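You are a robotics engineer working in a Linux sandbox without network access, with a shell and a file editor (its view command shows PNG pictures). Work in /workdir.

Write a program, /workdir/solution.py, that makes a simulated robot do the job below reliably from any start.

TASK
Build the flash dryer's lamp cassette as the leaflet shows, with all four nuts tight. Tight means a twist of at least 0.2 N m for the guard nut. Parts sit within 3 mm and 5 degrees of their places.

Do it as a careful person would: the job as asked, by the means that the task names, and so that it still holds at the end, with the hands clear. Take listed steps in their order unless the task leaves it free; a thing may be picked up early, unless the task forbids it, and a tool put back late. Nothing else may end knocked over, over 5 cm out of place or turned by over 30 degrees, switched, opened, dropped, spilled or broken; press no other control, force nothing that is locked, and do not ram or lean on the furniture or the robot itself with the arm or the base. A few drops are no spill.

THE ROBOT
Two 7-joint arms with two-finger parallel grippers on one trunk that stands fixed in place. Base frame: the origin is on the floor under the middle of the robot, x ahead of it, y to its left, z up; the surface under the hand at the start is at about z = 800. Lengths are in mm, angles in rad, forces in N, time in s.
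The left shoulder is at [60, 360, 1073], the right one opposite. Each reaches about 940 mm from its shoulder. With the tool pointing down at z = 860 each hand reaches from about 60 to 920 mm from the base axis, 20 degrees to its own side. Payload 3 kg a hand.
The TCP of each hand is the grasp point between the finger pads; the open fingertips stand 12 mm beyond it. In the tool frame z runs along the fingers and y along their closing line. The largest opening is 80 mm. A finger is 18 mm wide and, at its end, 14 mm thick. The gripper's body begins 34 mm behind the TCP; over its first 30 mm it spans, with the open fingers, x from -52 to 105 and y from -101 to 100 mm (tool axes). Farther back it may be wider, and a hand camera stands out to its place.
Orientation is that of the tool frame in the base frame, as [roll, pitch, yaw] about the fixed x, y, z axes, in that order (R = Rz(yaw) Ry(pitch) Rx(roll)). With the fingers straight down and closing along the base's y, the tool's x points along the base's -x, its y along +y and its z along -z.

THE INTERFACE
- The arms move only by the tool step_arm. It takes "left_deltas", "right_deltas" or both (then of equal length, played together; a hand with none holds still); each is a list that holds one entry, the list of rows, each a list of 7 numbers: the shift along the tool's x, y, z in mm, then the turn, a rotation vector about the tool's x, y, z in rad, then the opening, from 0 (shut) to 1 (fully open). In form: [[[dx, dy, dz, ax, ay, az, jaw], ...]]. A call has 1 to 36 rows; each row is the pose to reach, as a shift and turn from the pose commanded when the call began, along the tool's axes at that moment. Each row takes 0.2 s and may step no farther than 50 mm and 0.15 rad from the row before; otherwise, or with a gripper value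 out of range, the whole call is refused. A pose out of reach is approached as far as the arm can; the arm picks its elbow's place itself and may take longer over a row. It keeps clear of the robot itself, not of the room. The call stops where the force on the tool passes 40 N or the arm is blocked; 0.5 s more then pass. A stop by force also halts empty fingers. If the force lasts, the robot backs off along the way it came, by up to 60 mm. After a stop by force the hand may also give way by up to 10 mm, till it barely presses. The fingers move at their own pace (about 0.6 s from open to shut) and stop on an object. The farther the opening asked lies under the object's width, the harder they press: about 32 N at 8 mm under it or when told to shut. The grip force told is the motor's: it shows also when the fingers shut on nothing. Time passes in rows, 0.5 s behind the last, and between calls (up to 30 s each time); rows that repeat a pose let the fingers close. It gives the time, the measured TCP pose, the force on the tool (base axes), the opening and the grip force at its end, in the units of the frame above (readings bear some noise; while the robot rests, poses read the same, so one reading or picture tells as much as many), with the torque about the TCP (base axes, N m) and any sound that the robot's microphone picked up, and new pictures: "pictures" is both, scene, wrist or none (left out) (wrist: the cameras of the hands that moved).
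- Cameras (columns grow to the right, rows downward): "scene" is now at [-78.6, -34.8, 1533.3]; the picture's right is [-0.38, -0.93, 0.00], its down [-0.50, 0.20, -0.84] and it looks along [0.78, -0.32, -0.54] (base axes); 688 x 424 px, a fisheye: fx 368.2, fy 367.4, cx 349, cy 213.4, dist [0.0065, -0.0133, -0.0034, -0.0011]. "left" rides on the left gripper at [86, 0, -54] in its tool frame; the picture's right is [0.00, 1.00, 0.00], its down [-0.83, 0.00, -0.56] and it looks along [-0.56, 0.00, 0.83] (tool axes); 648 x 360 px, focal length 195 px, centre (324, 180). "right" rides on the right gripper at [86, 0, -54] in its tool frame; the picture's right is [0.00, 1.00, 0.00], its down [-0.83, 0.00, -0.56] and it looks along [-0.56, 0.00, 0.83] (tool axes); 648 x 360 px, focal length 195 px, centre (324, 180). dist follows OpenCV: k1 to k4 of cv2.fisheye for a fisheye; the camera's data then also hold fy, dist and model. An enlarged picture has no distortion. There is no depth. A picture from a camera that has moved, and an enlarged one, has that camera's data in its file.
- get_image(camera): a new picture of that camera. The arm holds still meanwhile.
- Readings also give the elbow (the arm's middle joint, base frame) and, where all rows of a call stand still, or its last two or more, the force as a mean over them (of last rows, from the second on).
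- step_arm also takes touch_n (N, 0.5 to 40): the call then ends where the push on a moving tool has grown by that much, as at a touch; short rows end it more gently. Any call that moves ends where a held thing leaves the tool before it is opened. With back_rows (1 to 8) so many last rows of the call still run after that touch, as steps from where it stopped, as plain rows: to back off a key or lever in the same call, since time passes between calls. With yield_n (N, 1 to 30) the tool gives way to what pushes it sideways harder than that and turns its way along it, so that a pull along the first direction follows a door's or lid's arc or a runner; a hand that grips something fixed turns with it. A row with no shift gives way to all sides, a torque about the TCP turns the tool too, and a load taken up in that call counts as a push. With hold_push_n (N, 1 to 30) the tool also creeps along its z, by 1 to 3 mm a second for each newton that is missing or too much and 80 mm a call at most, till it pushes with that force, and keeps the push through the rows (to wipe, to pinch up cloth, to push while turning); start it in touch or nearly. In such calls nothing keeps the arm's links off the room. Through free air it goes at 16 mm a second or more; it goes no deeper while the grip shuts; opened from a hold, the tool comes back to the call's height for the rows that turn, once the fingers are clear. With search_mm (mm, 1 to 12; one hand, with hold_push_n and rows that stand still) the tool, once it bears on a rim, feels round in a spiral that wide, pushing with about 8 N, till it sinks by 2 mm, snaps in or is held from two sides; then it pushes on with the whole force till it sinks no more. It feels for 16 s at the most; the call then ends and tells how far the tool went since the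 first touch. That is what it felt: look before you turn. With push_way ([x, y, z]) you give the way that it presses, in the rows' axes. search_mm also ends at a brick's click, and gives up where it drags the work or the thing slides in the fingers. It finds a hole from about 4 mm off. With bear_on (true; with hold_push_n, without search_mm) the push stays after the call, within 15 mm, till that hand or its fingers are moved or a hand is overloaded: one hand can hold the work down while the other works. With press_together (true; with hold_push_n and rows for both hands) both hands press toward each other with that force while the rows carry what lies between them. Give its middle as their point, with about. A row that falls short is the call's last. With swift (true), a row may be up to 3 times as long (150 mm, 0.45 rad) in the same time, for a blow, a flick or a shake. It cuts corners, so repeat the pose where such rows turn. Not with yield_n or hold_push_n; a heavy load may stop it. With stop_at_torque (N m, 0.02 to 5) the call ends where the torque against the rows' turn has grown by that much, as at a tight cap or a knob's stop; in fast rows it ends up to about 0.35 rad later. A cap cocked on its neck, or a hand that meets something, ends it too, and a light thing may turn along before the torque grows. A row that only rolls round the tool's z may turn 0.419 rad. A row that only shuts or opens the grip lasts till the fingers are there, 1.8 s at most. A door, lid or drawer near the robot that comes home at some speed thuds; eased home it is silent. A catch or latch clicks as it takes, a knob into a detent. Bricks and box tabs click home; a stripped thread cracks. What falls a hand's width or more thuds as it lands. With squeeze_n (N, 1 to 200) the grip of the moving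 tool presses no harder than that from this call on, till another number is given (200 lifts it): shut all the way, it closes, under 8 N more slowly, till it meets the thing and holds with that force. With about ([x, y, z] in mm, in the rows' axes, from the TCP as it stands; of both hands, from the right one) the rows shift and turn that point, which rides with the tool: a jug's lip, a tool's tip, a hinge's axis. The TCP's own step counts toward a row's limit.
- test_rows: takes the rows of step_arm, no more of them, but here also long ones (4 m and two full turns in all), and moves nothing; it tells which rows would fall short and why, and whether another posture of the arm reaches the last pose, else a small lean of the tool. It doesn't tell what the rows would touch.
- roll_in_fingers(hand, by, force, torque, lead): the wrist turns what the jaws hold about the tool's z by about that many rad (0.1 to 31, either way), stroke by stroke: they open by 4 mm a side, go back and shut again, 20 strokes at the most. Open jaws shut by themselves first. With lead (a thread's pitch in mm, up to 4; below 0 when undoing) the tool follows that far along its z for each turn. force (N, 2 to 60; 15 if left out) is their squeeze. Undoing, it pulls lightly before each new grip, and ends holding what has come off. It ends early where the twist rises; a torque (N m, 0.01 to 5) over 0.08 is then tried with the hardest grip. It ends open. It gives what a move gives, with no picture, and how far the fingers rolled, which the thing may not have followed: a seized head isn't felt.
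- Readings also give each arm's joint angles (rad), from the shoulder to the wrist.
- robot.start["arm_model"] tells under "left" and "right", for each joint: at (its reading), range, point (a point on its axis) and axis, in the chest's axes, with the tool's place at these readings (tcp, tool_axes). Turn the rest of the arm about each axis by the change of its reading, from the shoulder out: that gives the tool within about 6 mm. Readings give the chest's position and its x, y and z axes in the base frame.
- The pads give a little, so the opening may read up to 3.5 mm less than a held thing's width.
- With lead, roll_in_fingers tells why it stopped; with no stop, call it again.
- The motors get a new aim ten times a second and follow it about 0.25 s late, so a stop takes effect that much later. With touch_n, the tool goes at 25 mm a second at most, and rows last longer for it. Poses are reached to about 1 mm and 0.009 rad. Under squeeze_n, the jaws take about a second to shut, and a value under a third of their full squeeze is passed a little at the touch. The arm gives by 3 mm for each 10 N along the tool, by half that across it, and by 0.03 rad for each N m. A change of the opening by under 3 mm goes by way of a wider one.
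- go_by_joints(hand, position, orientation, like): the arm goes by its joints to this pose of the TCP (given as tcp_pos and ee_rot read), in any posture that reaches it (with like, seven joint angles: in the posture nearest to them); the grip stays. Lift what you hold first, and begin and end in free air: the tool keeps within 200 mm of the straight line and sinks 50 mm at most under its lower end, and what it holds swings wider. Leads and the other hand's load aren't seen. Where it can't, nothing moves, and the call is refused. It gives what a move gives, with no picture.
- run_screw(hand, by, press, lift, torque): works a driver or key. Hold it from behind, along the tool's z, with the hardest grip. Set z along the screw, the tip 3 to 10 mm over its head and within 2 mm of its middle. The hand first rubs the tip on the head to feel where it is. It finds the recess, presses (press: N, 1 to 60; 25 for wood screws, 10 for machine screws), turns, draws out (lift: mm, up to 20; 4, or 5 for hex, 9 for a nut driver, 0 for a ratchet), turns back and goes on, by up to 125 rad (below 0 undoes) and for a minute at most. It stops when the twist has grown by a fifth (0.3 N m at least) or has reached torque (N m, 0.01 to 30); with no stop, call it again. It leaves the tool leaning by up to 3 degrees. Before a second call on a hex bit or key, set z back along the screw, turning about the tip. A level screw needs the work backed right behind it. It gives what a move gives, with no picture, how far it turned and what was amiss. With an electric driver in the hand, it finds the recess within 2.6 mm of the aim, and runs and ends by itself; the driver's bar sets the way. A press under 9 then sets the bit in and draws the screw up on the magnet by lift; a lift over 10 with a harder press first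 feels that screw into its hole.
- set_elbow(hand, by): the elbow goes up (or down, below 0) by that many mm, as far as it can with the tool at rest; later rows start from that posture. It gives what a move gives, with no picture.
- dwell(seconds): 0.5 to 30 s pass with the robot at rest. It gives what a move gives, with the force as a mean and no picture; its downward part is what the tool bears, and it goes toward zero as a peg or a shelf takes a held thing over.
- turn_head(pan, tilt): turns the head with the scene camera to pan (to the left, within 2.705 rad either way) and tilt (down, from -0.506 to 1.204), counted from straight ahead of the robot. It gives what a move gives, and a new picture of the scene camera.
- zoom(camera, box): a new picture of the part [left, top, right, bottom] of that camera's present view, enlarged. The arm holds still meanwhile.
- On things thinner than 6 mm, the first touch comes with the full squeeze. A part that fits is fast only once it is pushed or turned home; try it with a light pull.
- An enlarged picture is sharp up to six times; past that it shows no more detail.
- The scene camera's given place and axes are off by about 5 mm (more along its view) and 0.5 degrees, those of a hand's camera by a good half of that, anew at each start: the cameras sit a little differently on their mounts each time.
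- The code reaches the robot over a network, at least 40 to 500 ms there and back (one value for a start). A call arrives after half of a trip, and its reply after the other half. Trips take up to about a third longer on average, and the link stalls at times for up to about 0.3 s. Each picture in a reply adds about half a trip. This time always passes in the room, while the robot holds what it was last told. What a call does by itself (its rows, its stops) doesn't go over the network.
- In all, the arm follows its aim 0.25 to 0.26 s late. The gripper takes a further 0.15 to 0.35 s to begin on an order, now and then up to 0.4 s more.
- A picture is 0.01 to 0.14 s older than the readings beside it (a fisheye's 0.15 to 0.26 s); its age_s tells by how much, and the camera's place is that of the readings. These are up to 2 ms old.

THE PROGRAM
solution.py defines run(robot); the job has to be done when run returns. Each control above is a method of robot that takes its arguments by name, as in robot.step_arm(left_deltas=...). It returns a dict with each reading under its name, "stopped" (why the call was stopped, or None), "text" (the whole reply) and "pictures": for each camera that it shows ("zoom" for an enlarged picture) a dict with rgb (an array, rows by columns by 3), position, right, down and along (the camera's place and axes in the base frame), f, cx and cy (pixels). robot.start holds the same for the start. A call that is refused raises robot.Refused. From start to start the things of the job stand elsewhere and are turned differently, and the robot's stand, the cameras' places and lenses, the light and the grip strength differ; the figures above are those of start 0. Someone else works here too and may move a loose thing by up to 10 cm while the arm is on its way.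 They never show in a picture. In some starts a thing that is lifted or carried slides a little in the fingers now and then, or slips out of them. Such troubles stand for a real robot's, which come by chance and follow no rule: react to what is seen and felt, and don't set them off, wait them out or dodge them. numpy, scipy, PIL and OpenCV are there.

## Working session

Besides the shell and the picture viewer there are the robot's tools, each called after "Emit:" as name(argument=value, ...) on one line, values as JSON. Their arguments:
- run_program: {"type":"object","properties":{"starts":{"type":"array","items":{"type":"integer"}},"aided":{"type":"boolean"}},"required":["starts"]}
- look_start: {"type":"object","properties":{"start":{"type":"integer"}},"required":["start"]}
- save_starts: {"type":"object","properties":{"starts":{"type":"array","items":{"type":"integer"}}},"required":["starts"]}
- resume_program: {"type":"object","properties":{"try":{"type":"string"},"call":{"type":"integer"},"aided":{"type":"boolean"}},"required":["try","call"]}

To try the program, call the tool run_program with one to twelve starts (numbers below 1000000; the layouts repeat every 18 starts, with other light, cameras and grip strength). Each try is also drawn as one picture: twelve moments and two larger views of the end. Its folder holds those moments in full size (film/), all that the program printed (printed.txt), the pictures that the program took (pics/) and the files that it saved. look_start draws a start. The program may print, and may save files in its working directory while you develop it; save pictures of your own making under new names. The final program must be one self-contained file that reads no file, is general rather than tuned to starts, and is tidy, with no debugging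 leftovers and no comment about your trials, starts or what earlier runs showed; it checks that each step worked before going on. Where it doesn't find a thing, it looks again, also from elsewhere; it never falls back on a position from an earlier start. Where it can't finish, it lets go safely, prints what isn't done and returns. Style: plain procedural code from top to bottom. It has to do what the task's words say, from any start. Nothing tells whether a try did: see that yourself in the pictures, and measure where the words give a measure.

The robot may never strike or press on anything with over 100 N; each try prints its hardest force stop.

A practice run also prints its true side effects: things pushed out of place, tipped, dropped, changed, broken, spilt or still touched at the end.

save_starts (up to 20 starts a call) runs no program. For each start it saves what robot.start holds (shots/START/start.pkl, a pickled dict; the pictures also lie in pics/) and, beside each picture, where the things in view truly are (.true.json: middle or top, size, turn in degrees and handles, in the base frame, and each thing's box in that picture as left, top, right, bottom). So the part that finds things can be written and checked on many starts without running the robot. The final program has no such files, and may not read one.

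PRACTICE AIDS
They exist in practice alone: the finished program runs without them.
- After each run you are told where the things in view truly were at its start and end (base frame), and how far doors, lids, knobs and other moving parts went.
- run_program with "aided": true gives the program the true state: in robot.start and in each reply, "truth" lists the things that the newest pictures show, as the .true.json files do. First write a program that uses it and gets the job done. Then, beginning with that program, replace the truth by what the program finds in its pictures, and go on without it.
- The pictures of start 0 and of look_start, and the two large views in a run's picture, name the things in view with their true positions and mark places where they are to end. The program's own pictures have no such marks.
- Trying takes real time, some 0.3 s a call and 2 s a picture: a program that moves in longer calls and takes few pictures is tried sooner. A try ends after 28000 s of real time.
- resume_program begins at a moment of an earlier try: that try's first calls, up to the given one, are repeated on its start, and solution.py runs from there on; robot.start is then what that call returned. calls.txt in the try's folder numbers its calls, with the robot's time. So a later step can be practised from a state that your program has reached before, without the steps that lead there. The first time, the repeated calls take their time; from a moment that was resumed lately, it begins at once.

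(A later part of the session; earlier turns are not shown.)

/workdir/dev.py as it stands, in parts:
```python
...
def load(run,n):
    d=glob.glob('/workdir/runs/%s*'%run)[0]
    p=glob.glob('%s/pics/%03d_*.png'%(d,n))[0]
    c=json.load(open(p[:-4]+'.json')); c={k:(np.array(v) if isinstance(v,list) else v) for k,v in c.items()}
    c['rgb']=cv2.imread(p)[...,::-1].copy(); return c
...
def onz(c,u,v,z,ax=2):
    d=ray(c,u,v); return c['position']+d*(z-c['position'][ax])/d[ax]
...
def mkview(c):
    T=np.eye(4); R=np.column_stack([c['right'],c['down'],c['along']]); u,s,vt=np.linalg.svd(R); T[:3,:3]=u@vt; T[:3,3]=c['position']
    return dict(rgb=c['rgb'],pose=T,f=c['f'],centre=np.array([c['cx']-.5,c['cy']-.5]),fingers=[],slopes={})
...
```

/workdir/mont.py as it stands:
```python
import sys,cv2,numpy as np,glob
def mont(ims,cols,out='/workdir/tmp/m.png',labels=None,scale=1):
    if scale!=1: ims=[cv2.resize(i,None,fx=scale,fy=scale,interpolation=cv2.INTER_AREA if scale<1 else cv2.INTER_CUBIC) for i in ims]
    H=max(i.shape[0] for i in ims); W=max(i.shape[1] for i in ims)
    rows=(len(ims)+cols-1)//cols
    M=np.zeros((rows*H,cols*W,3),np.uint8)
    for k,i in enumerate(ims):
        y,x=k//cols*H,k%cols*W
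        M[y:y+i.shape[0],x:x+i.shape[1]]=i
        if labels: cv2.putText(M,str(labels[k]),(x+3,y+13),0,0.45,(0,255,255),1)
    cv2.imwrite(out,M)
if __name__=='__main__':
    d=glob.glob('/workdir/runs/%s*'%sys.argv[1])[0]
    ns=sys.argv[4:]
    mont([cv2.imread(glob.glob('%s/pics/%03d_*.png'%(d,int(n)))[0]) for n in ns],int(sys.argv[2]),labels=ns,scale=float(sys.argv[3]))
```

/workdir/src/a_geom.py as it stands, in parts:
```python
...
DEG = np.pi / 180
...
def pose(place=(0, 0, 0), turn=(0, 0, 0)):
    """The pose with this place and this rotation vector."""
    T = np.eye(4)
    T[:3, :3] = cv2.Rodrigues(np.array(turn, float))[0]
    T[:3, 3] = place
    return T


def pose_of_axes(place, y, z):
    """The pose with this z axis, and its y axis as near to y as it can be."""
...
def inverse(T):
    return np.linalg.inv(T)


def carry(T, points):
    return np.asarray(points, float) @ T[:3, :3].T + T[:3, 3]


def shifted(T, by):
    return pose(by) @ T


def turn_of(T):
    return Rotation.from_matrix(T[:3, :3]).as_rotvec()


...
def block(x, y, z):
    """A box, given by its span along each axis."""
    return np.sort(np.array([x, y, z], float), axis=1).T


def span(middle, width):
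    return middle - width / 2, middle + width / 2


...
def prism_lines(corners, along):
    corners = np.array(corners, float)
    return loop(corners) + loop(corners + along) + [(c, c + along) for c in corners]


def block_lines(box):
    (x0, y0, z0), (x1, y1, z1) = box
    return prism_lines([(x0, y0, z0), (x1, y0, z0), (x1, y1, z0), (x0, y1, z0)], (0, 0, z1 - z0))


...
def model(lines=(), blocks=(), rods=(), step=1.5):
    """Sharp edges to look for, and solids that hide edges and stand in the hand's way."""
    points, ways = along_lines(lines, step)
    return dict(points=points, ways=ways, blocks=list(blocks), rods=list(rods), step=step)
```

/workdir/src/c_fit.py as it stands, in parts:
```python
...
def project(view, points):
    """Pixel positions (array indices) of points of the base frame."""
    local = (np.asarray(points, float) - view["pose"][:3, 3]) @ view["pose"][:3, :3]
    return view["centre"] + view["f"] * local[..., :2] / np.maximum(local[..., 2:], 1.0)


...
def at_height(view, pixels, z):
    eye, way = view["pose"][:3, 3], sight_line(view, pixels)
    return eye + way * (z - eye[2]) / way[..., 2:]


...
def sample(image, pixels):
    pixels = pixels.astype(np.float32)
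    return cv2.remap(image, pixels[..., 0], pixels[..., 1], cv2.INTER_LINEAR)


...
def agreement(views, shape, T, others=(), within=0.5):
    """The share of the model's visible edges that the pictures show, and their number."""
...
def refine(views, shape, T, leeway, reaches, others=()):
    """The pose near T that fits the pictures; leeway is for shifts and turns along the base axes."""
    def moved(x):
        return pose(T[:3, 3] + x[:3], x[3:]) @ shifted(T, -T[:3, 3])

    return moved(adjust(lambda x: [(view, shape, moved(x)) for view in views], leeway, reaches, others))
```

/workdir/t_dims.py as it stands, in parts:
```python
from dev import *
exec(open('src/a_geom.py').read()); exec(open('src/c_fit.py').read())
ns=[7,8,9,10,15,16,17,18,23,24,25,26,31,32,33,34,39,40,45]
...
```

View /workdir/tmp/m.png

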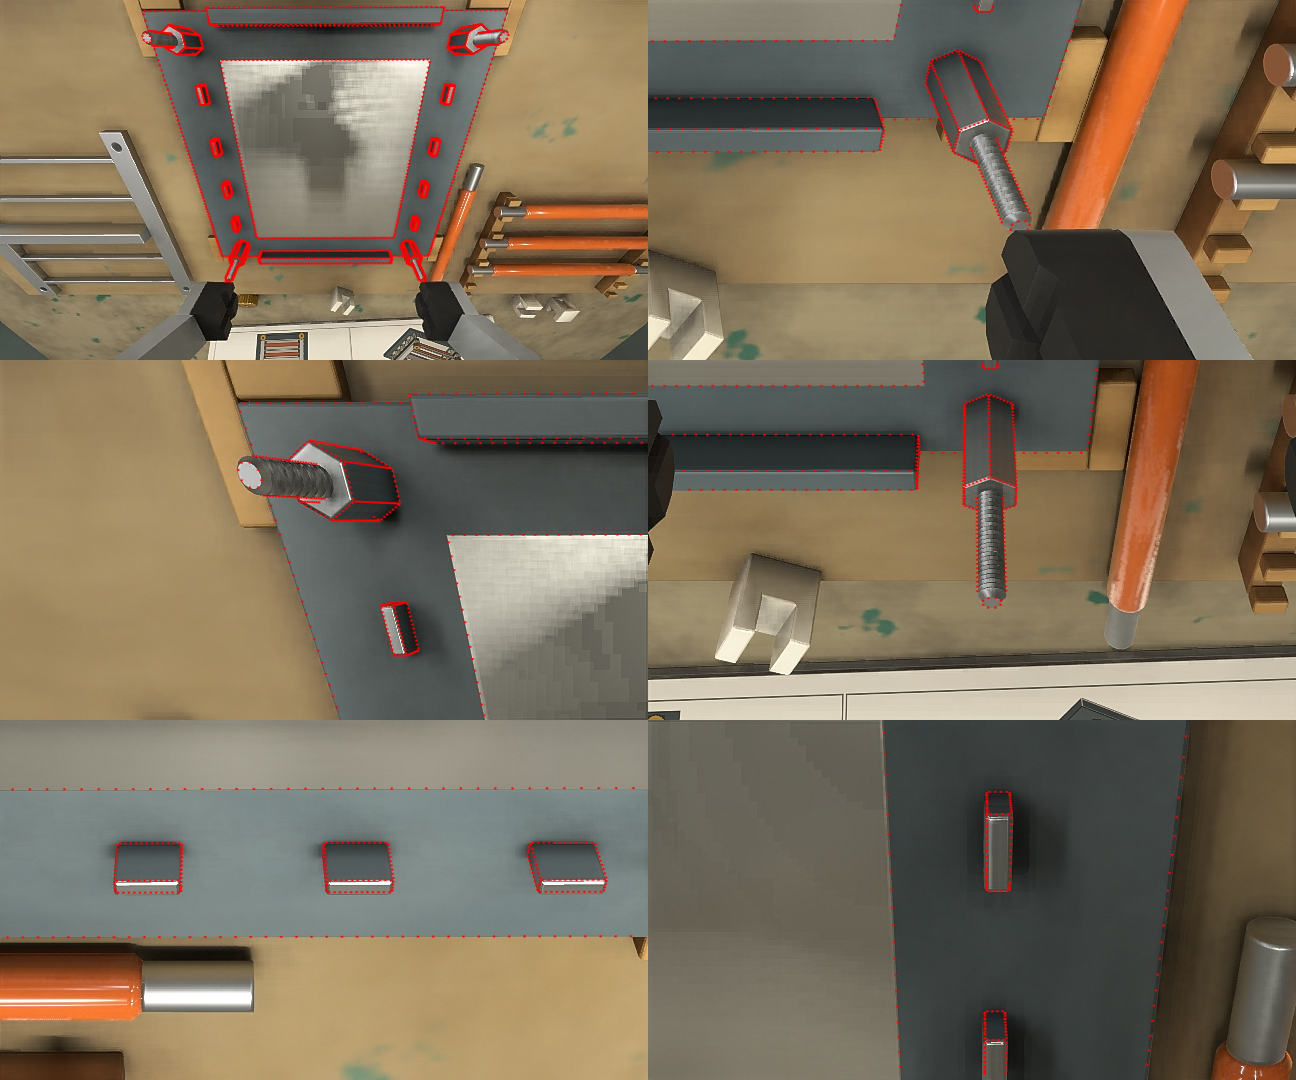

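```bash
cd /workdir
cat src/a_geom.py > solution.py; cat >> solution.py <<'EOF'
import pickle
LOG=[]
F=open('log.txt','w')
def P(*a): print(*a,file=F,flush=True)
def tool(p,yaw=0,tilt=0,roll=0): return pose(p,(0,0,yaw*DEG))@pose(turn=(0,np.pi,0))@pose(turn=(0,tilt*DEG,0))@pose(turn=(roll*DEG,0,0))
def run(robot):
    CMD={}
    def show(h,r,tag=''):
        P(tag,r['t'],r[h+'_tcp_pos'],r[h+'_ee_rot'],r[h+'_contact_force'],r[h+'_finger_gap'],r[h+'_gripper_force'],r[h+'_joint angles'],r['stopped'],[l for l in r['text'].split('\n') if not l.startswith(('left_','right_','chest','head','t:'))])
    def go(h,T):
        try: r=robot.go_by_joints(hand=h,position=T[:3,3].tolist(),orientation=Rotation.from_matrix(T[:3,:3]).as_euler('xyz').tolist())
        except robot.Refused as e: P('refused',e); return
        CMD[h]=T; show(h,r,'go')
    def mv(h,T,jaw,n=None,hold=0,**k):
        D=inverse(CMD[h])@T; n=n or int(max(np.linalg.norm(D[:3,3])/30,np.linalg.norm(turn_of(D))/.14))+1
        rows=[[*(D[:3,3]*s),*(turn_of(D)*s),jaw/80] for s in np.r_[np.arange(1,n+1)/n,[1]*hold]]
        r=robot.step_arm(**{h+'_deltas':[rows]},**k); CMD[h]=T; show(h,r,'mv'); 
        if r['stopped']:
            CMD[h]=pose(r[h+'_tcp_pos'],Rotation.from_euler('xyz',r[h+'_ee_rot']).as_rotvec())
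        return r
    go('right',tool([480,-520,1120]))
    robot.turn_head(pan=0,tilt=0.3)
    for yaw,tilt,roll in [(90,0,-20),(0,20,0),(0,-65,0)]:
        go('left',tool([560,0,1250],yaw,tilt,roll)); robot.zoom(camera='scene',box=[250,100,450,300])
    robot.turn_head(pan=0,tilt=0.72)
    go('left',tool([613,317,900],90))
    for i in range(5): show('left',robot.dwell(seconds=0.5),'dwell')
    robot.zoom(camera='left',box=[370,240,440,300])
    mv('left',tool([613,317,860],90),40); robot.zoom(camera='left',box=[250,170,400,310])
    mv('left',tool([613,317,832],90),40,touch_n=5)
    mv('left',tool([613,317,832],90),0,n=1); robot.zoom(camera='left',box=[280,220,368,310])
    mv('left',tool([613,317,920],90),0); robot.zoom(camera='left',box=[280,220,368,310])
    go('left',tool([694,58,920],0))
    mv('left',tool([694,58,850],0),0,pictures='wrist'); robot.zoom(camera='left',box=[280,220,368,310])
    for i in range(3): show('left',robot.dwell(seconds=0.5),'dwell')
    mv('left',tool([694,58,833],0),0,n=8,touch_n=4); robot.zoom(camera='left',box=[280,220,368,310])
    show('left',robot.dwell(seconds=0.5),'dwell')
    mv('left',CMD['left'],32,n=1)
    mv('left',tool([694,58,890],0),32); robot.zoom(camera='left',box=[280,150,368,240])
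    mv('left',tool([694,58,940],0),32)
    for d in (790,800,804,806,810): 
        go('left',tool([60+d,360,900],0))
    go('left',tool([800,360,900],0))
    P(robot.test_rows(left_deltas=[[[-x,0,0,0,0,0,1] for x in (30,50,55,60,63,66,70,80)]])['text'])
    P(robot.test_rows(left_deltas=[[[-x,0,0,0,0,0,1] for x in (10,20)]]))
    mv('left',tool([860,360,900],0),32)
    mv('left',tool([870,360,900],0),32)
    mv('left',tool([800,360,900],0),32)
EOF
```

```text
(no output)
```

Emit:
run_program(starts=[0], aided=true)

```text
start 0: the program ran to its end; ended at 59 s after 47 calls; force stops 0; side effects: none; picture: runs/005_start0/film.png
truly, at the start (base frame, mm): lamp saddle middle [613.0, 317.0, 824.0], turned 0.0 degrees; lamp saddle middle [877.0, 242.0, 812.0], turned -93.0 degrees; lamp saddle middle [519.0, -24.0, 824.0], turned -120.0 degrees; lamp saddle middle [851.0, -9.0, 824.0], turned 154.0 degrees; lamp saddle middle [522.0, 82.0, 824.0], turned 53.0 degrees; lamp saddle middle [684.0, 380.0, 812.0], turned -10.0 degrees; lamp saddle middle [887.0, 296.0, 812.0], turned -88.0 degrees; lamp saddle middle [758.0, 376.0, 812.0], turned 96.0 degrees; quartz lamp middle [716.0, 230.0, 829.0], turned -90.0 degrees; quartz lamp middle [754.0, 230.0, 829.0], turned -90.0 degrees; quartz lamp middle [792.0, 230.0, 829.0], turned -90.0 degrees; quartz lamp middle [774.0, 103.0, 818.0], turned 180.0 degrees; keeper bar middle [547.0, 230.0, 825.0], turned -90.0 degrees; keeper bar middle [547.0, -290.0, 825.0], turned -90.0 degrees; lamp guard middle [745.0, -290.0, 822.0], turned -90.0 degrees; guard nut middle [866.0, -134.0, 811.0], turned -68.0 degrees
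truly, at the end (base frame, mm): lamp saddle middle [694.0, 58.0, 832.0], turned -90.0 degrees; lamp saddle middle [877.0, 242.0, 812.0], turned -93.0 degrees; lamp saddle middle [519.0, -24.0, 824.0], turned -120.0 degrees; lamp saddle middle [851.0, -9.0, 824.0], turned 154.0 degrees; lamp saddle middle [522.0, 82.0, 824.0], turned 53.0 degrees; lamp saddle middle [684.0, 380.0, 812.0], turned -10.0 degrees; lamp saddle middle [887.0, 296.0, 812.0], turned -88.0 degrees; lamp saddle middle [758.0, 376.0, 812.0], turned 96.0 degrees; quartz lamp middle [716.0, 230.0, 829.0], turned -90.0 degrees; quartz lamp middle [754.0, 230.0, 829.0], turned -90.0 degrees; quartz lamp middle [792.0, 230.0, 829.0], turned -90.0 degrees; quartz lamp middle [774.0, 103.0, 818.0], turned 180.0 degrees; keeper bar middle [547.0, 230.0, 825.0], turned -90.0 degrees; keeper bar middle [547.0, -290.0, 825.0], turned -90.0 degrees; lamp guard middle [745.0, -290.0, 822.0], turned -90.0 degrees; guard nut middle [866.0, -134.0, 811.0], turned -68.0 degrees
```

```bash
cd /workdir; cat runs/005*/log.txt | cut -c1-420; ls runs/005*/pics/*.png | xargs -n1 basename | tr '\n' ' '
```

```text
go 1.9 [479.7, -520.4, 1119.8] [3.141, 0.002, -3.138] [0.1, 0.4, -0.1] 80.1 0.0 [0.136, -0.372, -0.45, 2.295, -0.171, 1.189, -0.227] None []
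go 7.2 [559.6, -0.5, 1249.6] [2.796, 0.002, -1.572] [0.5, 0.2, 0.3] 80.2 0.1 [0.979, 0.707, -0.972, 0.73, 0.749, 2.22, 1.997] None []
go 10.5 [560.3, 0.1, 1249.6] [-3.141, -0.349, -3.14] [-0.2, -0.3, -0.3] 80.2 0.0 [0.424, 0.564, 0.236, 0.778, 0.096, 2.091, 0.681] None []
go 13.9 [559.3, 0.1, 1250.1] [3.138, 1.138, 3.136] [0.3, 0.5, 1.2] 80.2 0.0 [0.545, -0.178, 0.155, 2.11, -1.3, 0.634, 1.602] None []
go 18.7 [612.6, 317.1, 900.0] [-3.138, -0.002, -1.573] [0.2, -0.4, -0.1] 80.2 0.1 [0.443, 0.284, -0.365, 2.203, 0.164, 0.675, 1.532] None []
dwell 19.9 [612.7, 316.9, 900.3] [-3.138, 0.0, -1.575] [0.4, -0.1, 0.1] 80.2 0.0 [0.443, 0.284, -0.365, 2.203, 0.161, 0.675, 1.532] None []
dwell 21.1 [612.7, 316.9, 900.3] [-3.138, 0.0, -1.575] [0.3, 0.3, -0.3] 80.2 0.0 [0.443, 0.284, -0.365, 2.203, 0.161, 0.675, 1.532] None []
dwell 22.3 [612.7, 316.9, 900.3] [-3.138, 0.0, -1.575] [-0.5, 0.0, 0.3] 80.2 0.2 [0.443, 0.284, -0.365, 2.203, 0.161, 0.675, 1.532] None []
dwell 23.5 [612.7, 316.9, 900.3] [-3.138, 0.0, -1.575] [-0.7, 0.0, -0.5] 80.2 0.0 [0.443, 0.284, -0.365, 2.203, 0.161, 0.675, 1.532] None []
dwell 24.7 [612.7, 316.9, 900.3] [-3.138, 0.0, -1.575] [0.5, -0.4, 0.0] 80.2 0.1 [0.443, 0.284, -0.365, 2.203, 0.161, 0.675, 1.532] None []
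mv 26.1 [613.2, 316.1, 861.3] [3.141, -0.002, -1.573] [-0.8, 0.3, 0.3] 40.1 0.1 [0.422, 0.37, -0.335, 2.201, 0.215, 0.6, 1.499] None ["left joints allow a turn about the tool's z of: [5.934, -1.047]"]
mv 28.3 [613.8, 317.7, 831.5] [3.141, 0.0, -1.573] [0.3, -0.5, 0.1] 40.1 0.0 [0.4, 0.438, -0.309, 2.194, 0.253, 0.543, 1.47] None ["left joints allow a turn about the tool's z of: [5.934, -1.047]"]
mv 29.6 [613.8, 317.5, 831.5] [3.141, 0.0, -1.573] [-0.3, 0.6, -0.3] 19.7 32.2 [0.4, 0.438, -0.309, 2.194, 0.253, 0.543, 1.47] None ["left joints allow a turn about the tool's z of: [5.934, -1.047]"]
mv 31.2 [612.7, 316.4, 920.1] [3.141, 0.0, -1.573] [0.2, 0.1, -0.2] 19.8 32.0 [0.45, 0.244, -0.375, 2.196, 0.134, 0.724, 1.553] None ["left joints allow a turn about the tool's z of: [5.411, -0.524]"]
go 33.9 [694.0, 57.7, 919.8] [-3.138, 0.0, -3.138] [0.8, -0.4, -0.5] 19.8 32.3 [0.049, 0.691, 0.494, 1.546, -0.367, 0.997, 0.651] None []
mv 35.4 [693.3, 58.0, 848.4] [-3.14, 0.0, -3.136] [0.0, 0.5, -1.1] 19.7 31.7 [0.082, 0.796, 0.443, 1.557, -0.405, 0.88, 0.674] None ["left joints allow a turn about the tool's z of: [4.538, -2.094]"]
dwell 37.0 [693.3, 58.1, 848.8] [-3.138, 0.0, -3.136] [-0.1, 0.7, -0.6] 19.7 31.8 [0.082, 0.796, 0.443, 1.557, -0.405, 0.88, 0.674] None []
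dwell 38.2 [693.3, 58.1, 848.7] [-3.138, 0.0, -3.136] [0.0, -0.3, -0.1] 19.7 31.9 [0.082, 0.796, 0.443, 1.557, -0.405, 0.88, 0.674] None []
dwell 39.5 [693.3, 58.1, 848.7] [-3.138, 0.0, -3.136] [0.2, 0.2, -0.1] 19.7 32.0 [0.082, 0.796, 0.443, 1.557, -0.405, 0.88, 0.674] None []
mv 41.5 [694.2, 58.2, 839.0] [-3.138, 0.0, -3.136] [-0.1, -0.1, 0.8] 19.7 31.9 [0.089, 0.813, 0.435, 1.55, -0.41, 0.869, 0.675] stopped in row 7 (left hand): the force on the tool changed by as much as was asked; the commanded pose now lies on the row's line, as far along as the tool got ["left joints allow a turn about the tool's z of: [4.538, -1.92]", "stopped in row 7 (left hand): the force on the tool changed by 
dwell 43.0 [694.3, 58.3, 839.1] [-3.138, 0.0, -3.136] [0.0, -0.1, -0.4] 19.7 31.9 [0.089, 0.813, 0.435, 1.55, -0.41, 0.867, 0.675] None []
mv 44.3 [694.1, 57.3, 839.1] [-3.138, 0.0, 3.138] [0.5, 1.0, 0.4] 31.8 0.0 [0.089, 0.815, 0.436, 1.548, -0.41, 0.869, 0.668] None ["left joints allow a turn about the tool's z of: [4.538, -1.92]"]
mv 45.4 [695.6, 56.5, 889.6] [3.135, 0.0, 3.138] [-0.4, 0.1, -1.0] 31.8 0.0 [0.082, 0.737, 0.456, 1.539, -0.377, 0.955, 0.653] None ["left joints allow a turn about the tool's z of: [4.538, -1.92]"]
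mv 47.0 [693.9, 57.4, 939.0] [3.136, 0.002, 3.138] [0.5, 0.3, 1.2] 31.8 0.2 [0.07, 0.661, 0.475, 1.531, -0.34, 1.031, 0.632] None ["left joints allow a turn about the tool's z of: [4.538, -1.571]"]
go 48.9 [850.0, 360.5, 900.4] [-3.141, 0.0, -3.141] [0.3, 0.4, 0.1] 31.8 0.0 [-0.016, 1.03, 0.028, 0.899, -0.026, 1.211, 0.009] None []
go 50.2 [860.4, 359.7, 900.4] [3.14, 0.002, -3.141] [0.4, -0.5, 0.1] 31.8 0.0 [0.021, 1.119, -0.049, 0.74, 0.045, 1.281, -0.012] None []
go 51.3 [863.6, 360.0, 899.8] [3.14, 0.002, -3.141] [0.0, -0.1, -0.6] 31.8 0.1 [0.019, 1.162, -0.047, 0.66, 0.044, 1.318, -0.01] None []
go 52.3 [865.7, 359.8, 900.2] [3.14, 0.002, -3.141] [-0.1, -0.5, -0.4] 31.8 0.0 [0.016, 1.204, -0.047, 0.585, 0.044, 1.351, -0.01] None []
refused it found no way there; nothing moved
go 54.7 [800.4, 360.3, 900.4] [3.14, 0.003, 3.141] [-0.7, 0.3, 0.5] 31.8 0.1 [0.038, 0.785, -0.052, 1.337, 0.042, 1.018, -0.021] None []
left hand would fall short: row 7, 8 (row 7: the arm is stretched; short by 4.0 mm and 0.0 rad; no clear posture reaches the last pose from here; it does with the tool turned by [0.367, -0.367, 0.0] rad about the base axes)
{'stopped': None, 'text': 'every row is in reach', 'every row is in reach': '', 'truth': [{'name': 'lamp saddle', 'centre': [694.0, 58.0, 832.0], 'size': [20.0, 24.0, 24.0], 'yaw': -90.0, 'tilt': 0, 'foot_top_z': [820.0, 844.0]}, {'name': 'lamp saddle', 'centre': [877.0, 242.0, 812.0], 'size': [20.0, 24.0, 24.0], 'yaw': -93.0, 'tilt': 0, 'foot_top_z': [800.0, 824.0]}, {'name': 'lamp saddle', 'centre': [519.0, -24.0, 
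mv 56.6 [859.6, 360.5, 899.9] [3.14, 0.0, 3.141] [-0.3, -0.1, -1.2] 31.8 0.0 [0.021, 1.114, -0.047, 0.75, 0.042, 1.278, -0.012] None ["left joints allow a turn about the tool's z of: [3.665, -2.094]"]
mv 57.5 [866.3, 359.7, 900.6] [3.14, 0.003, -3.142] [1.0, -0.3, 0.2] 31.8 0.0 [0.016, 1.222, -0.045, 0.55, 0.042, 1.367, -0.009] None ['left hand out of reach, approached as far as the arm can: row 1 (row 1: the arm is stretched; short by 4.0 mm and 0.0 rad)', "left joints allow a turn about the tool's z of: [3.665, -2.094]"]
mv 59.0 [796.1, 359.9, 899.4] [3.14, 0.003, -3.142] [0.0, 0.5, -0.3] 31.8 0.1 [0.038, 0.77, -0.051, 1.368, 0.04, 1.0, -0.021] None ["left joints allow a turn about the tool's z of: [4.014, -2.269]"]
000_left.png 000_right.png 000_scene.png 002_scene.png 004_zoom.png 007_zoom.png 009_zoom.png 010_scene.png 018_zoom.png 021_zoom.png 024_zoom.png 027_zoom.png 029_left.png 030_zoom.png 036_zoom.png 041_zoom.png 
```

```bash
cd /workdir; python3 mont.py 005 3 0.66 4 7 9; mv tmp/m.png tmp/m2.png;  python3 mont.py 005 2 1 18 21 27 30 36 41
```

```text
(no output)
```

View /workdir/tmp/m.png

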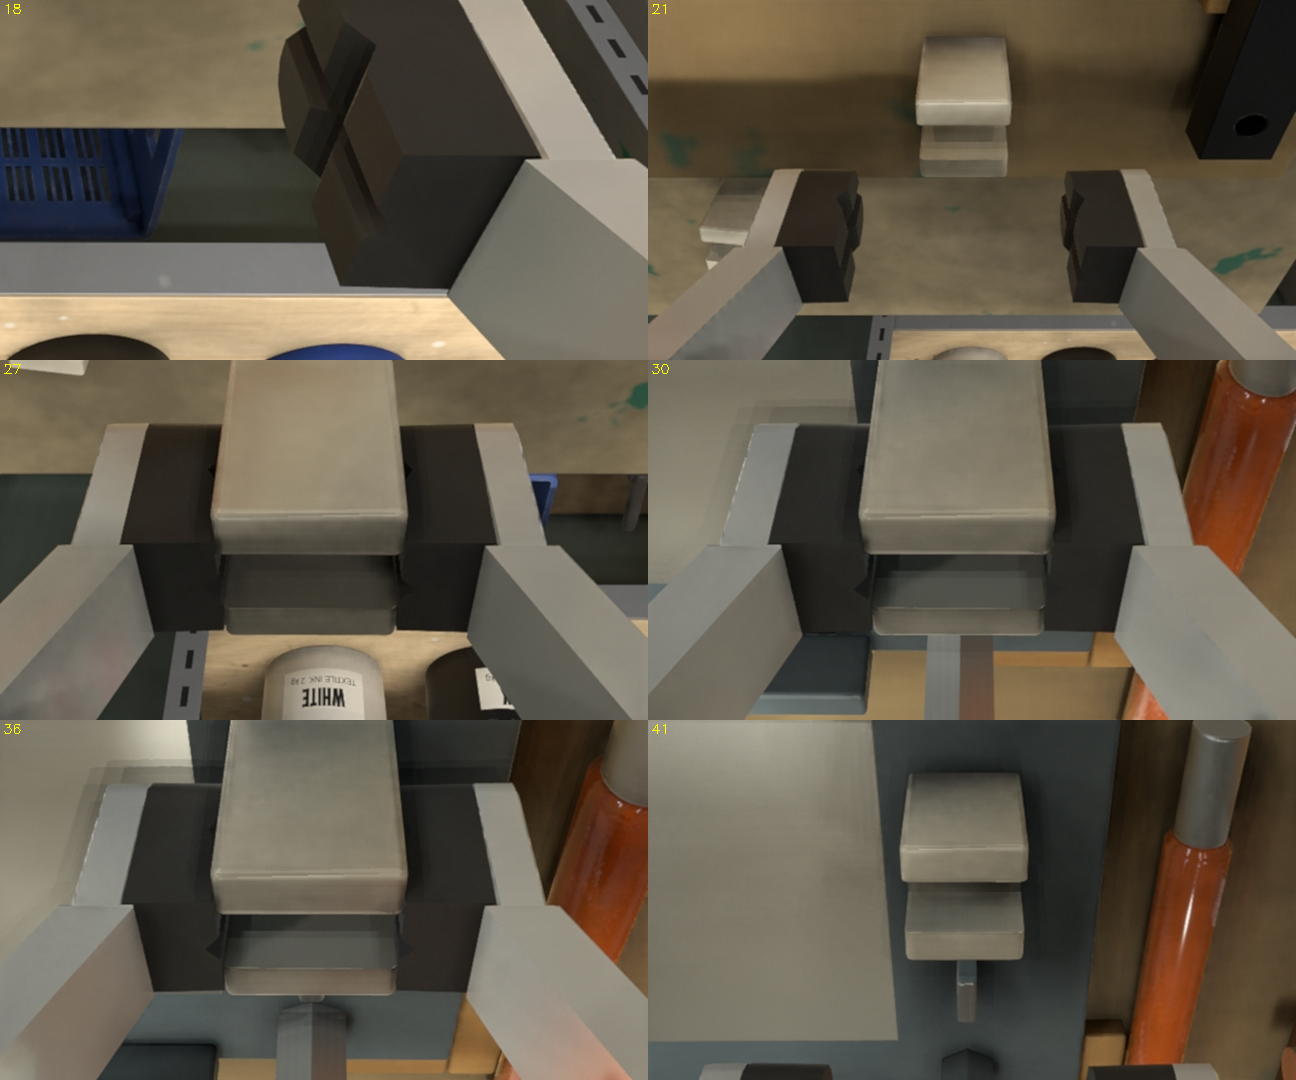

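View /workdir/tmp/m2.png

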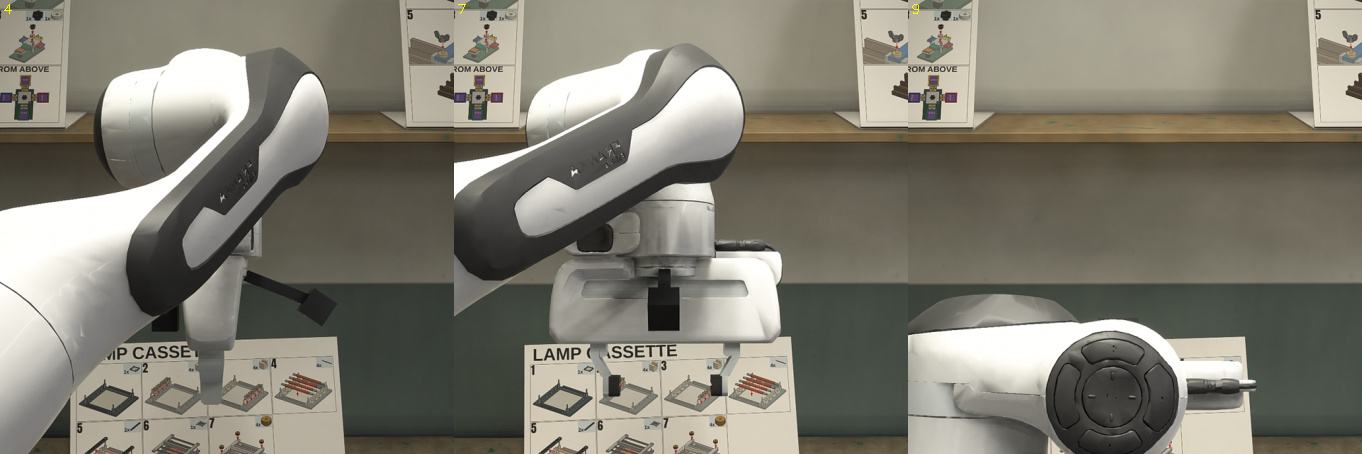

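```bash
cd /workdir; cat > t1.py <<'EOF'
from dev import *
exec(open('src/a_geom.py').read()); exec(open('src/c_fit.py').read())
def tp(p,e): return pose(p,Rotation.from_euler('xyz',e).as_rotvec())
ims=[]
for n,T,ax in [(4,tp([559.6,-0.5,1249.6],[2.796,0.002,-1.572]),0),(7,tp([560.3,0.1,1249.6],[-3.141,-0.349,-3.14]),1)]:
    v=mkview(load('005',n)); a,z=np.meshgrid(np.arange(-120,120,1/2.8),np.arange(-160,30,1/2.8))
    P=np.zeros(a.shape+(3,));P[...,ax]=a;P[...,2]=z
    im=sample(v['rgb'],project(v,carry(T,P)))[...,::-1].copy()
    for k in range(-120,121,20): cv2.line(im,(int((k+120)*2.8),0),(int((k+120)*2.8),999),(0,0,255) if k else (255,0,0),1); cv2.putText(im,str(k),(int((k+120)*2.8),12),0,.4,(0,255,255))
    for k in range(-160,30,20): cv2.line(im,(0,int((k+160)*2.8)),(999,int((k+160)*2.8)),(0,0,255) if k else (255,0,0),1); cv2.putText(im,str(k),(0,int((k+160)*2.8)),0,.4,(0,255,255))
    ims.append(im)
mont(ims,2)
prof=[(-10,y,z) for y,z in [(-12,-12),(12,-12),(12,12),(5.35,12),(5.35,.8),(-5.35,.8),(-5.35,12),(-12,12)]]
SAD=model(prism_lines(prof,(20,0,0)),[block((-10,10),(-12,12),(-12,.8)),block((-10,10),(5.35,12),(-12,12)),block((-10,10),(-5.35,-12),(-12,12))],step=1)
for run,n,T in [('005',41,pose([694,58,831],(0,0,np.pi/2))),('004',89,pose([611,316,824])),('004',94,pose([614,315,824]))]:
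    v=mkview(load(run,n));T=refine([v],SAD,T,[5,5,5,.001,.001,.1],[4,3,2,1,.7,.5]);print(T[:3,3],agreement([v],SAD,T))
    if n==41:
        B=block(span(57,11.8),span(88,3.4),(0,8.3))
        C=model([(np.array([0,72.,0]),np.array([78,72.,0])),(np.array([78,30.,0]),np.array([78,72.,0])),(np.array([0,114.,0]),np.array([78,114.,0]))]+block_lines(B),[B])
        print(refine([v],C,pose([674,-31,818]),[5,5,5,.0001,.0001,.001],[3,2,1,.7,.5],[(SAD,T)])[:3,3])
c=load('005',27);T=tp([612.7,316.4,920.1],[3.141,0,-1.573]);Ti=inverse(T)
c['position']=carry(Ti,c['position'])
for k in ('right','down','along'): c[k]=Ti[:3,:3]@c[k]
print([onz(c,u,v,9,0) for u,v in [(106,63),(150,63),(75,184),(122,183),(213,183),(57,186),(0,255),(514,63),(549,184)]])
EOF
python3 t1.py
```

```text
[690.61  56.62 833.69] (np.float32(0.9314009), 228)
[668.11 -30.81 824.65]
[609.9  315.88 825.75] (np.float32(0.89998), 290)
[614.62 313.88 825.5 ] (np.float32(0.91502887), 228)
[array([  9.  , -26.83,   9.56]), array([  9.  , -21.43,   9.57]), array([  9.  , -26.4 ,  -6.47]), array([  9.  , -21.45,  -6.35]), array([  9.  , -11.81,  -6.34]), array([  9.  , -28.24,  -6.7 ]), array([  9.  , -31.75, -13.97]), array([ 9.  , 23.32,  9.63]), array([ 9.  , 23.79, -6.41])]
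```

View /workdir/tmp/m.png

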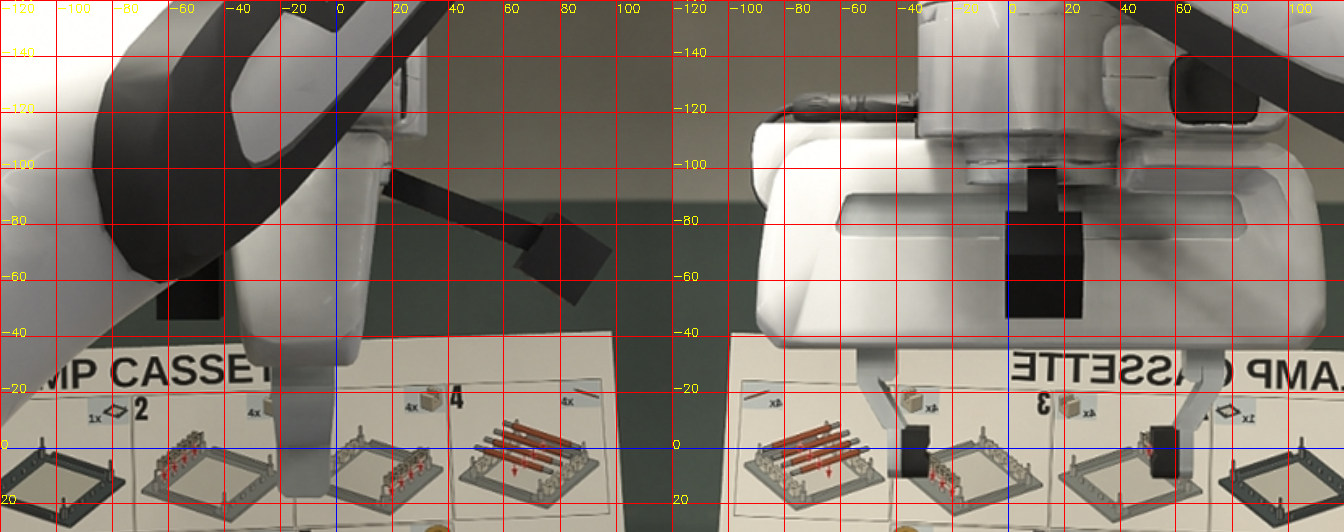

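```bash
cd /workdir; cat > t2.py <<'EOF'
from dev import *
exec(open('src/a_geom.py').read()); exec(open('src/c_fit.py').read())
x=pickle.load(open('tmp/X.pkl','rb'))
def cal(n,dz=0):
    v=mkview(load('004',n)); return dict(v,pose=shifted(v['pose']@pose(x[4:7],x[7:10]),(1.06,.54,dz)),f=v['f']*(1+x[10]),centre=v['centre']+x[11:13]*v['f']/194.8)
prof=[(-10,y,z) for y,z in [(-12,-12),(12,-12),(12,12),(5.35,12),(5.35,.8),(-5.35,.8),(-5.35,12),(-12,12)]]
SAD=model(prism_lines(prof,(20,0,0)),[block((-10,10),(-12,12),(-12,.8)),block((-10,10),(5.35,12),(-12,12)),block((-10,10),(-5.35,-12),(-12,12))],step=1)
for ns,T in [((70,15,31),pose([519,-24,822],(0,0,-120*DEG))),((40,15,31),pose([851,-9,822],(0,0,154*DEG)))]:
    V=[cal(n) for n in ns];T=refine(V,SAD,T,[5,5,5,.001,.001,.1],[4,3,2,1,.7,.5]);print(T[:3,3],agreement(V,SAD,T))
import sys
dz=float(sys.argv[1])
H=lambda n,pts,z:print(n,z,[tuple(np.round(p[:2],1).tolist()) for p in at_height(cal(n,dz),np.array(pts)-.5,z)])
for z in (818,819,820): H(57,[(156,25),(499,24),(489,57),(179,42),(474,41),(237,261),(417,261),(204,62),(266,62),(388,62),(450,62)],z)
H(57,[(317,63),(337,63),(321,262),(334,262)],832)
# top-down mosaics
ims=[]
for n,z in [(6,800),(22,812)]:
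    v=cal(n,dz);X,Y=np.meshgrid(np.arange(1100,400,-1.5),np.arange(480,-540,-1.5),indexing='ij')
    im=sample(v['rgb'],project(v,np.dstack([X,Y,0*X+z])))[...,::-1].copy();ims.append(im)
mont(ims,2)
H(40,[(0,318),(647,292)],800);H(40,[(0,221),(647,221)],812);H(69,[(0,105),(640,103)],812);H(69,[(0,80)],800)
H(57,[(137,0),(225,255)],812)
EOF
python3 t2.py 4.25
```

```text
[519.26 -23.88 819.71] (np.float32(0.7464659), 798)
[850.63  -9.15 819.46] (np.float32(0.7823342), 889)
57 818 [(844.9, -386.9), (644.5, -386.5), (644.7, -370.2), (834.1, -378.7), (656.5, -378.4), (834.5, -200.9), (656.4, -199.9), (821.9, -368.4), (783.1, -368.2), (706.9, -367.9), (668.1, -367.7)]
57 819 [(844.4, -386.8), (645.0, -386.4), (645.2, -370.2), (833.7, -378.7), (657.0, -378.4), (834.1, -201.8), (656.9, -200.8), (821.5, -368.4), (782.9, -368.2), (707.1, -367.9), (668.5, -367.7)]
57 820 [(843.9, -386.8), (645.6, -386.4), (645.7, -370.3), (833.2, -378.7), (657.5, -378.4), (833.6, -202.7), (657.3, -201.8), (821.1, -368.5), (782.7, -368.3), (707.3, -367.9), (668.9, -367.8)]
57 832 [(750.9, -368.2), (739.3, -368.1), (751.0, -212.1), (739.1, -212.1)]
40 800 [(942.0, -74.8), (922.1, 176.4)]
40 812 [(853.1, -51.3), (853.2, 157.8)]
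69 812 [(513.8, -137.4), (513.6, -25.9)]
69 800 [(516.2, -142.0)]
57 812 [(854.7, -398.8), (847.8, -203.5)]
```

```bash
cd /workdir; cat > t3.py <<'EOF'
from dev import *
exec(open('src/a_geom.py').read())
for s in range(18):
    d=pickle.load(open(f'shots/{s}/start.pkl','rb'));o=[]
    for h in ('left','right'):
        T=pose(d[h+'_tcp_pos'],Rotation.from_euler('xyz',d[h+'_ee_rot']).as_rotvec())
        M=inverse(T)@mkview(d['pictures'][h])['pose']
        o+=[M[:3,3],turn_of(M@inverse(pose_of_axes([86.2,0,-54],[-.8273,0,-.5617],[-.5617,0,.8273])))/DEG]
    print(s,*o)
EOF
python3 t3.py
cat src/a_geom.py > solution.py; cat >> solution.py <<'EOF'
import pickle
def tool(p,yaw=0,tilt=0,roll=0): return pose(p,(0,0,yaw*DEG))@pose(turn=(0,np.pi,0))@pose(turn=(0,tilt*DEG,0))@pose(turn=(roll*DEG,0,0))
def fish(c,P):
    d=(np.array(P,float)-c['position'])@np.column_stack([c['right'],c['down'],c['along']])
    K=np.array([[c['f'],0,c['cx']],[0,c['fy'],c['cy']],[0,0,1]])
    return cv2.fisheye.distortPoints((d[:,:2]/d[:,2:])[None],K,np.array(c['dist']))[0]
def run(robot):
    L={'scene':[],'left':[],'right':[],'start':{k:v for k,v in robot.start.items() if k!='pictures'}}
    def go(h,T):
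        return robot.go_by_joints(hand=h,position=T[:3,3].tolist(),orientation=Rotation.from_matrix(T[:3,:3]).as_euler('xyz').tolist())
    go('right',tool([380,-640,1080]));go('left',tool([380,640,1080]))
    r=robot.turn_head(pan=-0.05,tilt=0.76); c=r['pictures']['scene']; L['whole']=c; L['truth']=r['truth']
    C=np.mean([t['centre'] for t in r['truth'] if t['name']=='keeper bar'],0)+(128,0,-5); L['C']=C
    for P,s in [(C+(0,y,0),45) for y in (420,210,0,-210,-420)]+[(C+(330,40,100),80)]:
        u,v=fish(c,[P])[0]; L['scene'].append(robot.zoom(camera='scene',box=[int(u-s),int(v-s),int(u+s),int(v+s)])['pictures']['zoom'])
    for h,sg in (('left',1),('right',-1)):
        for off,yaw,tilt,roll in [((10,20*sg,160),0,0,0),((0,20*sg,150),100,0,0),((-10,20*sg,150),170 if h=='right' else 140,-20,0),((-60,20*sg,150),-30,15,0)]:
            try:
                go(h,tool(C+off,yaw,tilt,roll)); r=robot.dwell(seconds=0.5)
                z=robot.zoom(camera=h,box=[144,20,504,250])['pictures']['zoom']
                L[h].append(({k:v for k,v in r.items() if k.startswith(h)},z))
            except robot.Refused as e: print(h,off,e)
        go(h,tool([380,640*sg,1080]))
    pickle.dump(L,open('log.pkl','wb'))
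EOF
```

```text
0 [ 85.9    0.33 -54.  ] [-0.05 -0.   -0.1 ] [ 87.    -0.73 -53.9 ] [-0.03 -0.01 -0.1 ]
1 [ 86.6   -0.07 -53.8 ] [-0.17 -0.12 -0.08] [ 85.1    0.68 -53.9 ] [-0.13 -0.1  -0.02]
2 [ 85.7   -0.21 -53.5 ] [-0.   -0.08 -0.14] [ 86.6    1.06 -54.2 ] [-0.03 -0.07 -0.08]
3 [ 85.7   -0.37 -53.5 ] [-0.01 -0.07  0.13] [ 87.3    1.14 -54.1 ] [-0.02 -0.07 -0.01]
4 [ 86.9   -0.06 -54.  ] [-0.03 -0.06  0.02] [ 85.1  -0.2 -53.6] [ 0.05 -0.07  0.08]
5 [ 86.2  -0.3 -54. ] [ 0.11 -0.02 -0.07] [ 86.3    1.01 -54.2 ] [ 0.03 -0.02 -0.04]
6 [ 86.    -0.39 -54.1 ] [-0.07 -0.04  0.08] [ 86.2   1.5 -54. ] [-0.08 -0.03  0.09]
7 [ 86.8    0.19 -53.9 ] [ 0.06 -0.02  0.02] [ 85.6   -0.44 -53.8 ] [ 0.06 -0.    0.09]
8 [ 86.2   -0.43 -53.6 ] [-0.03 -0.08 -0.01] [ 85.6    1.62 -54.  ] [-0.11 -0.08  0.05]
9 [ 85.8   -0.02 -53.9 ] [ 0.11  0.03 -0.06] [ 87.2   0.3 -53.9] [0.03 0.05 0.01]
10 [ 86.5   -0.34 -53.4 ] [ 0.05 -0.16  0.07] [ 85.8    1.32 -54.  ] [-0.01 -0.14  0.11]
11 [ 86.5   -0.07 -53.8 ] [-0.09  0.06  0.12] [ 85.3    0.87 -54.1 ] [-0.03  0.04  0.06]
12 [ 85.5   -0.22 -53.6 ] [ 0.   -0.05 -0.04] [ 87.8    0.37 -54.  ] [-0.01 -0.05 -0.  ]
13 [ 85.8   0.3 -53.6] [-0.05 -0.06  0.06] [ 87.9   -0.26 -53.9 ] [-0.05 -0.09  0.02]
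14 [ 86.3   -0.38 -53.9 ] [-0.05  0.04  0.09] [ 85.6   0.6 -54.3] [0.01 0.03 0.03]
15 [ 85.8    0.03 -53.9 ] [ 0.01 -0.   -0.03] [ 87.5    0.29 -53.7 ] [ 0.05 -0.02 -0.02]
16 [ 85.9   -0.37 -53.4 ] [ 0.01 -0.04 -0.  ] [ 87.     1.12 -53.9 ] [-0.01 -0.05  0.07]
17 [ 85.7    0.42 -54.1 ] [ 0.04 -0.05 -0.01] [ 87.3   -0.36 -54.3 ] [ 0.07 -0.05 -0.07]
```

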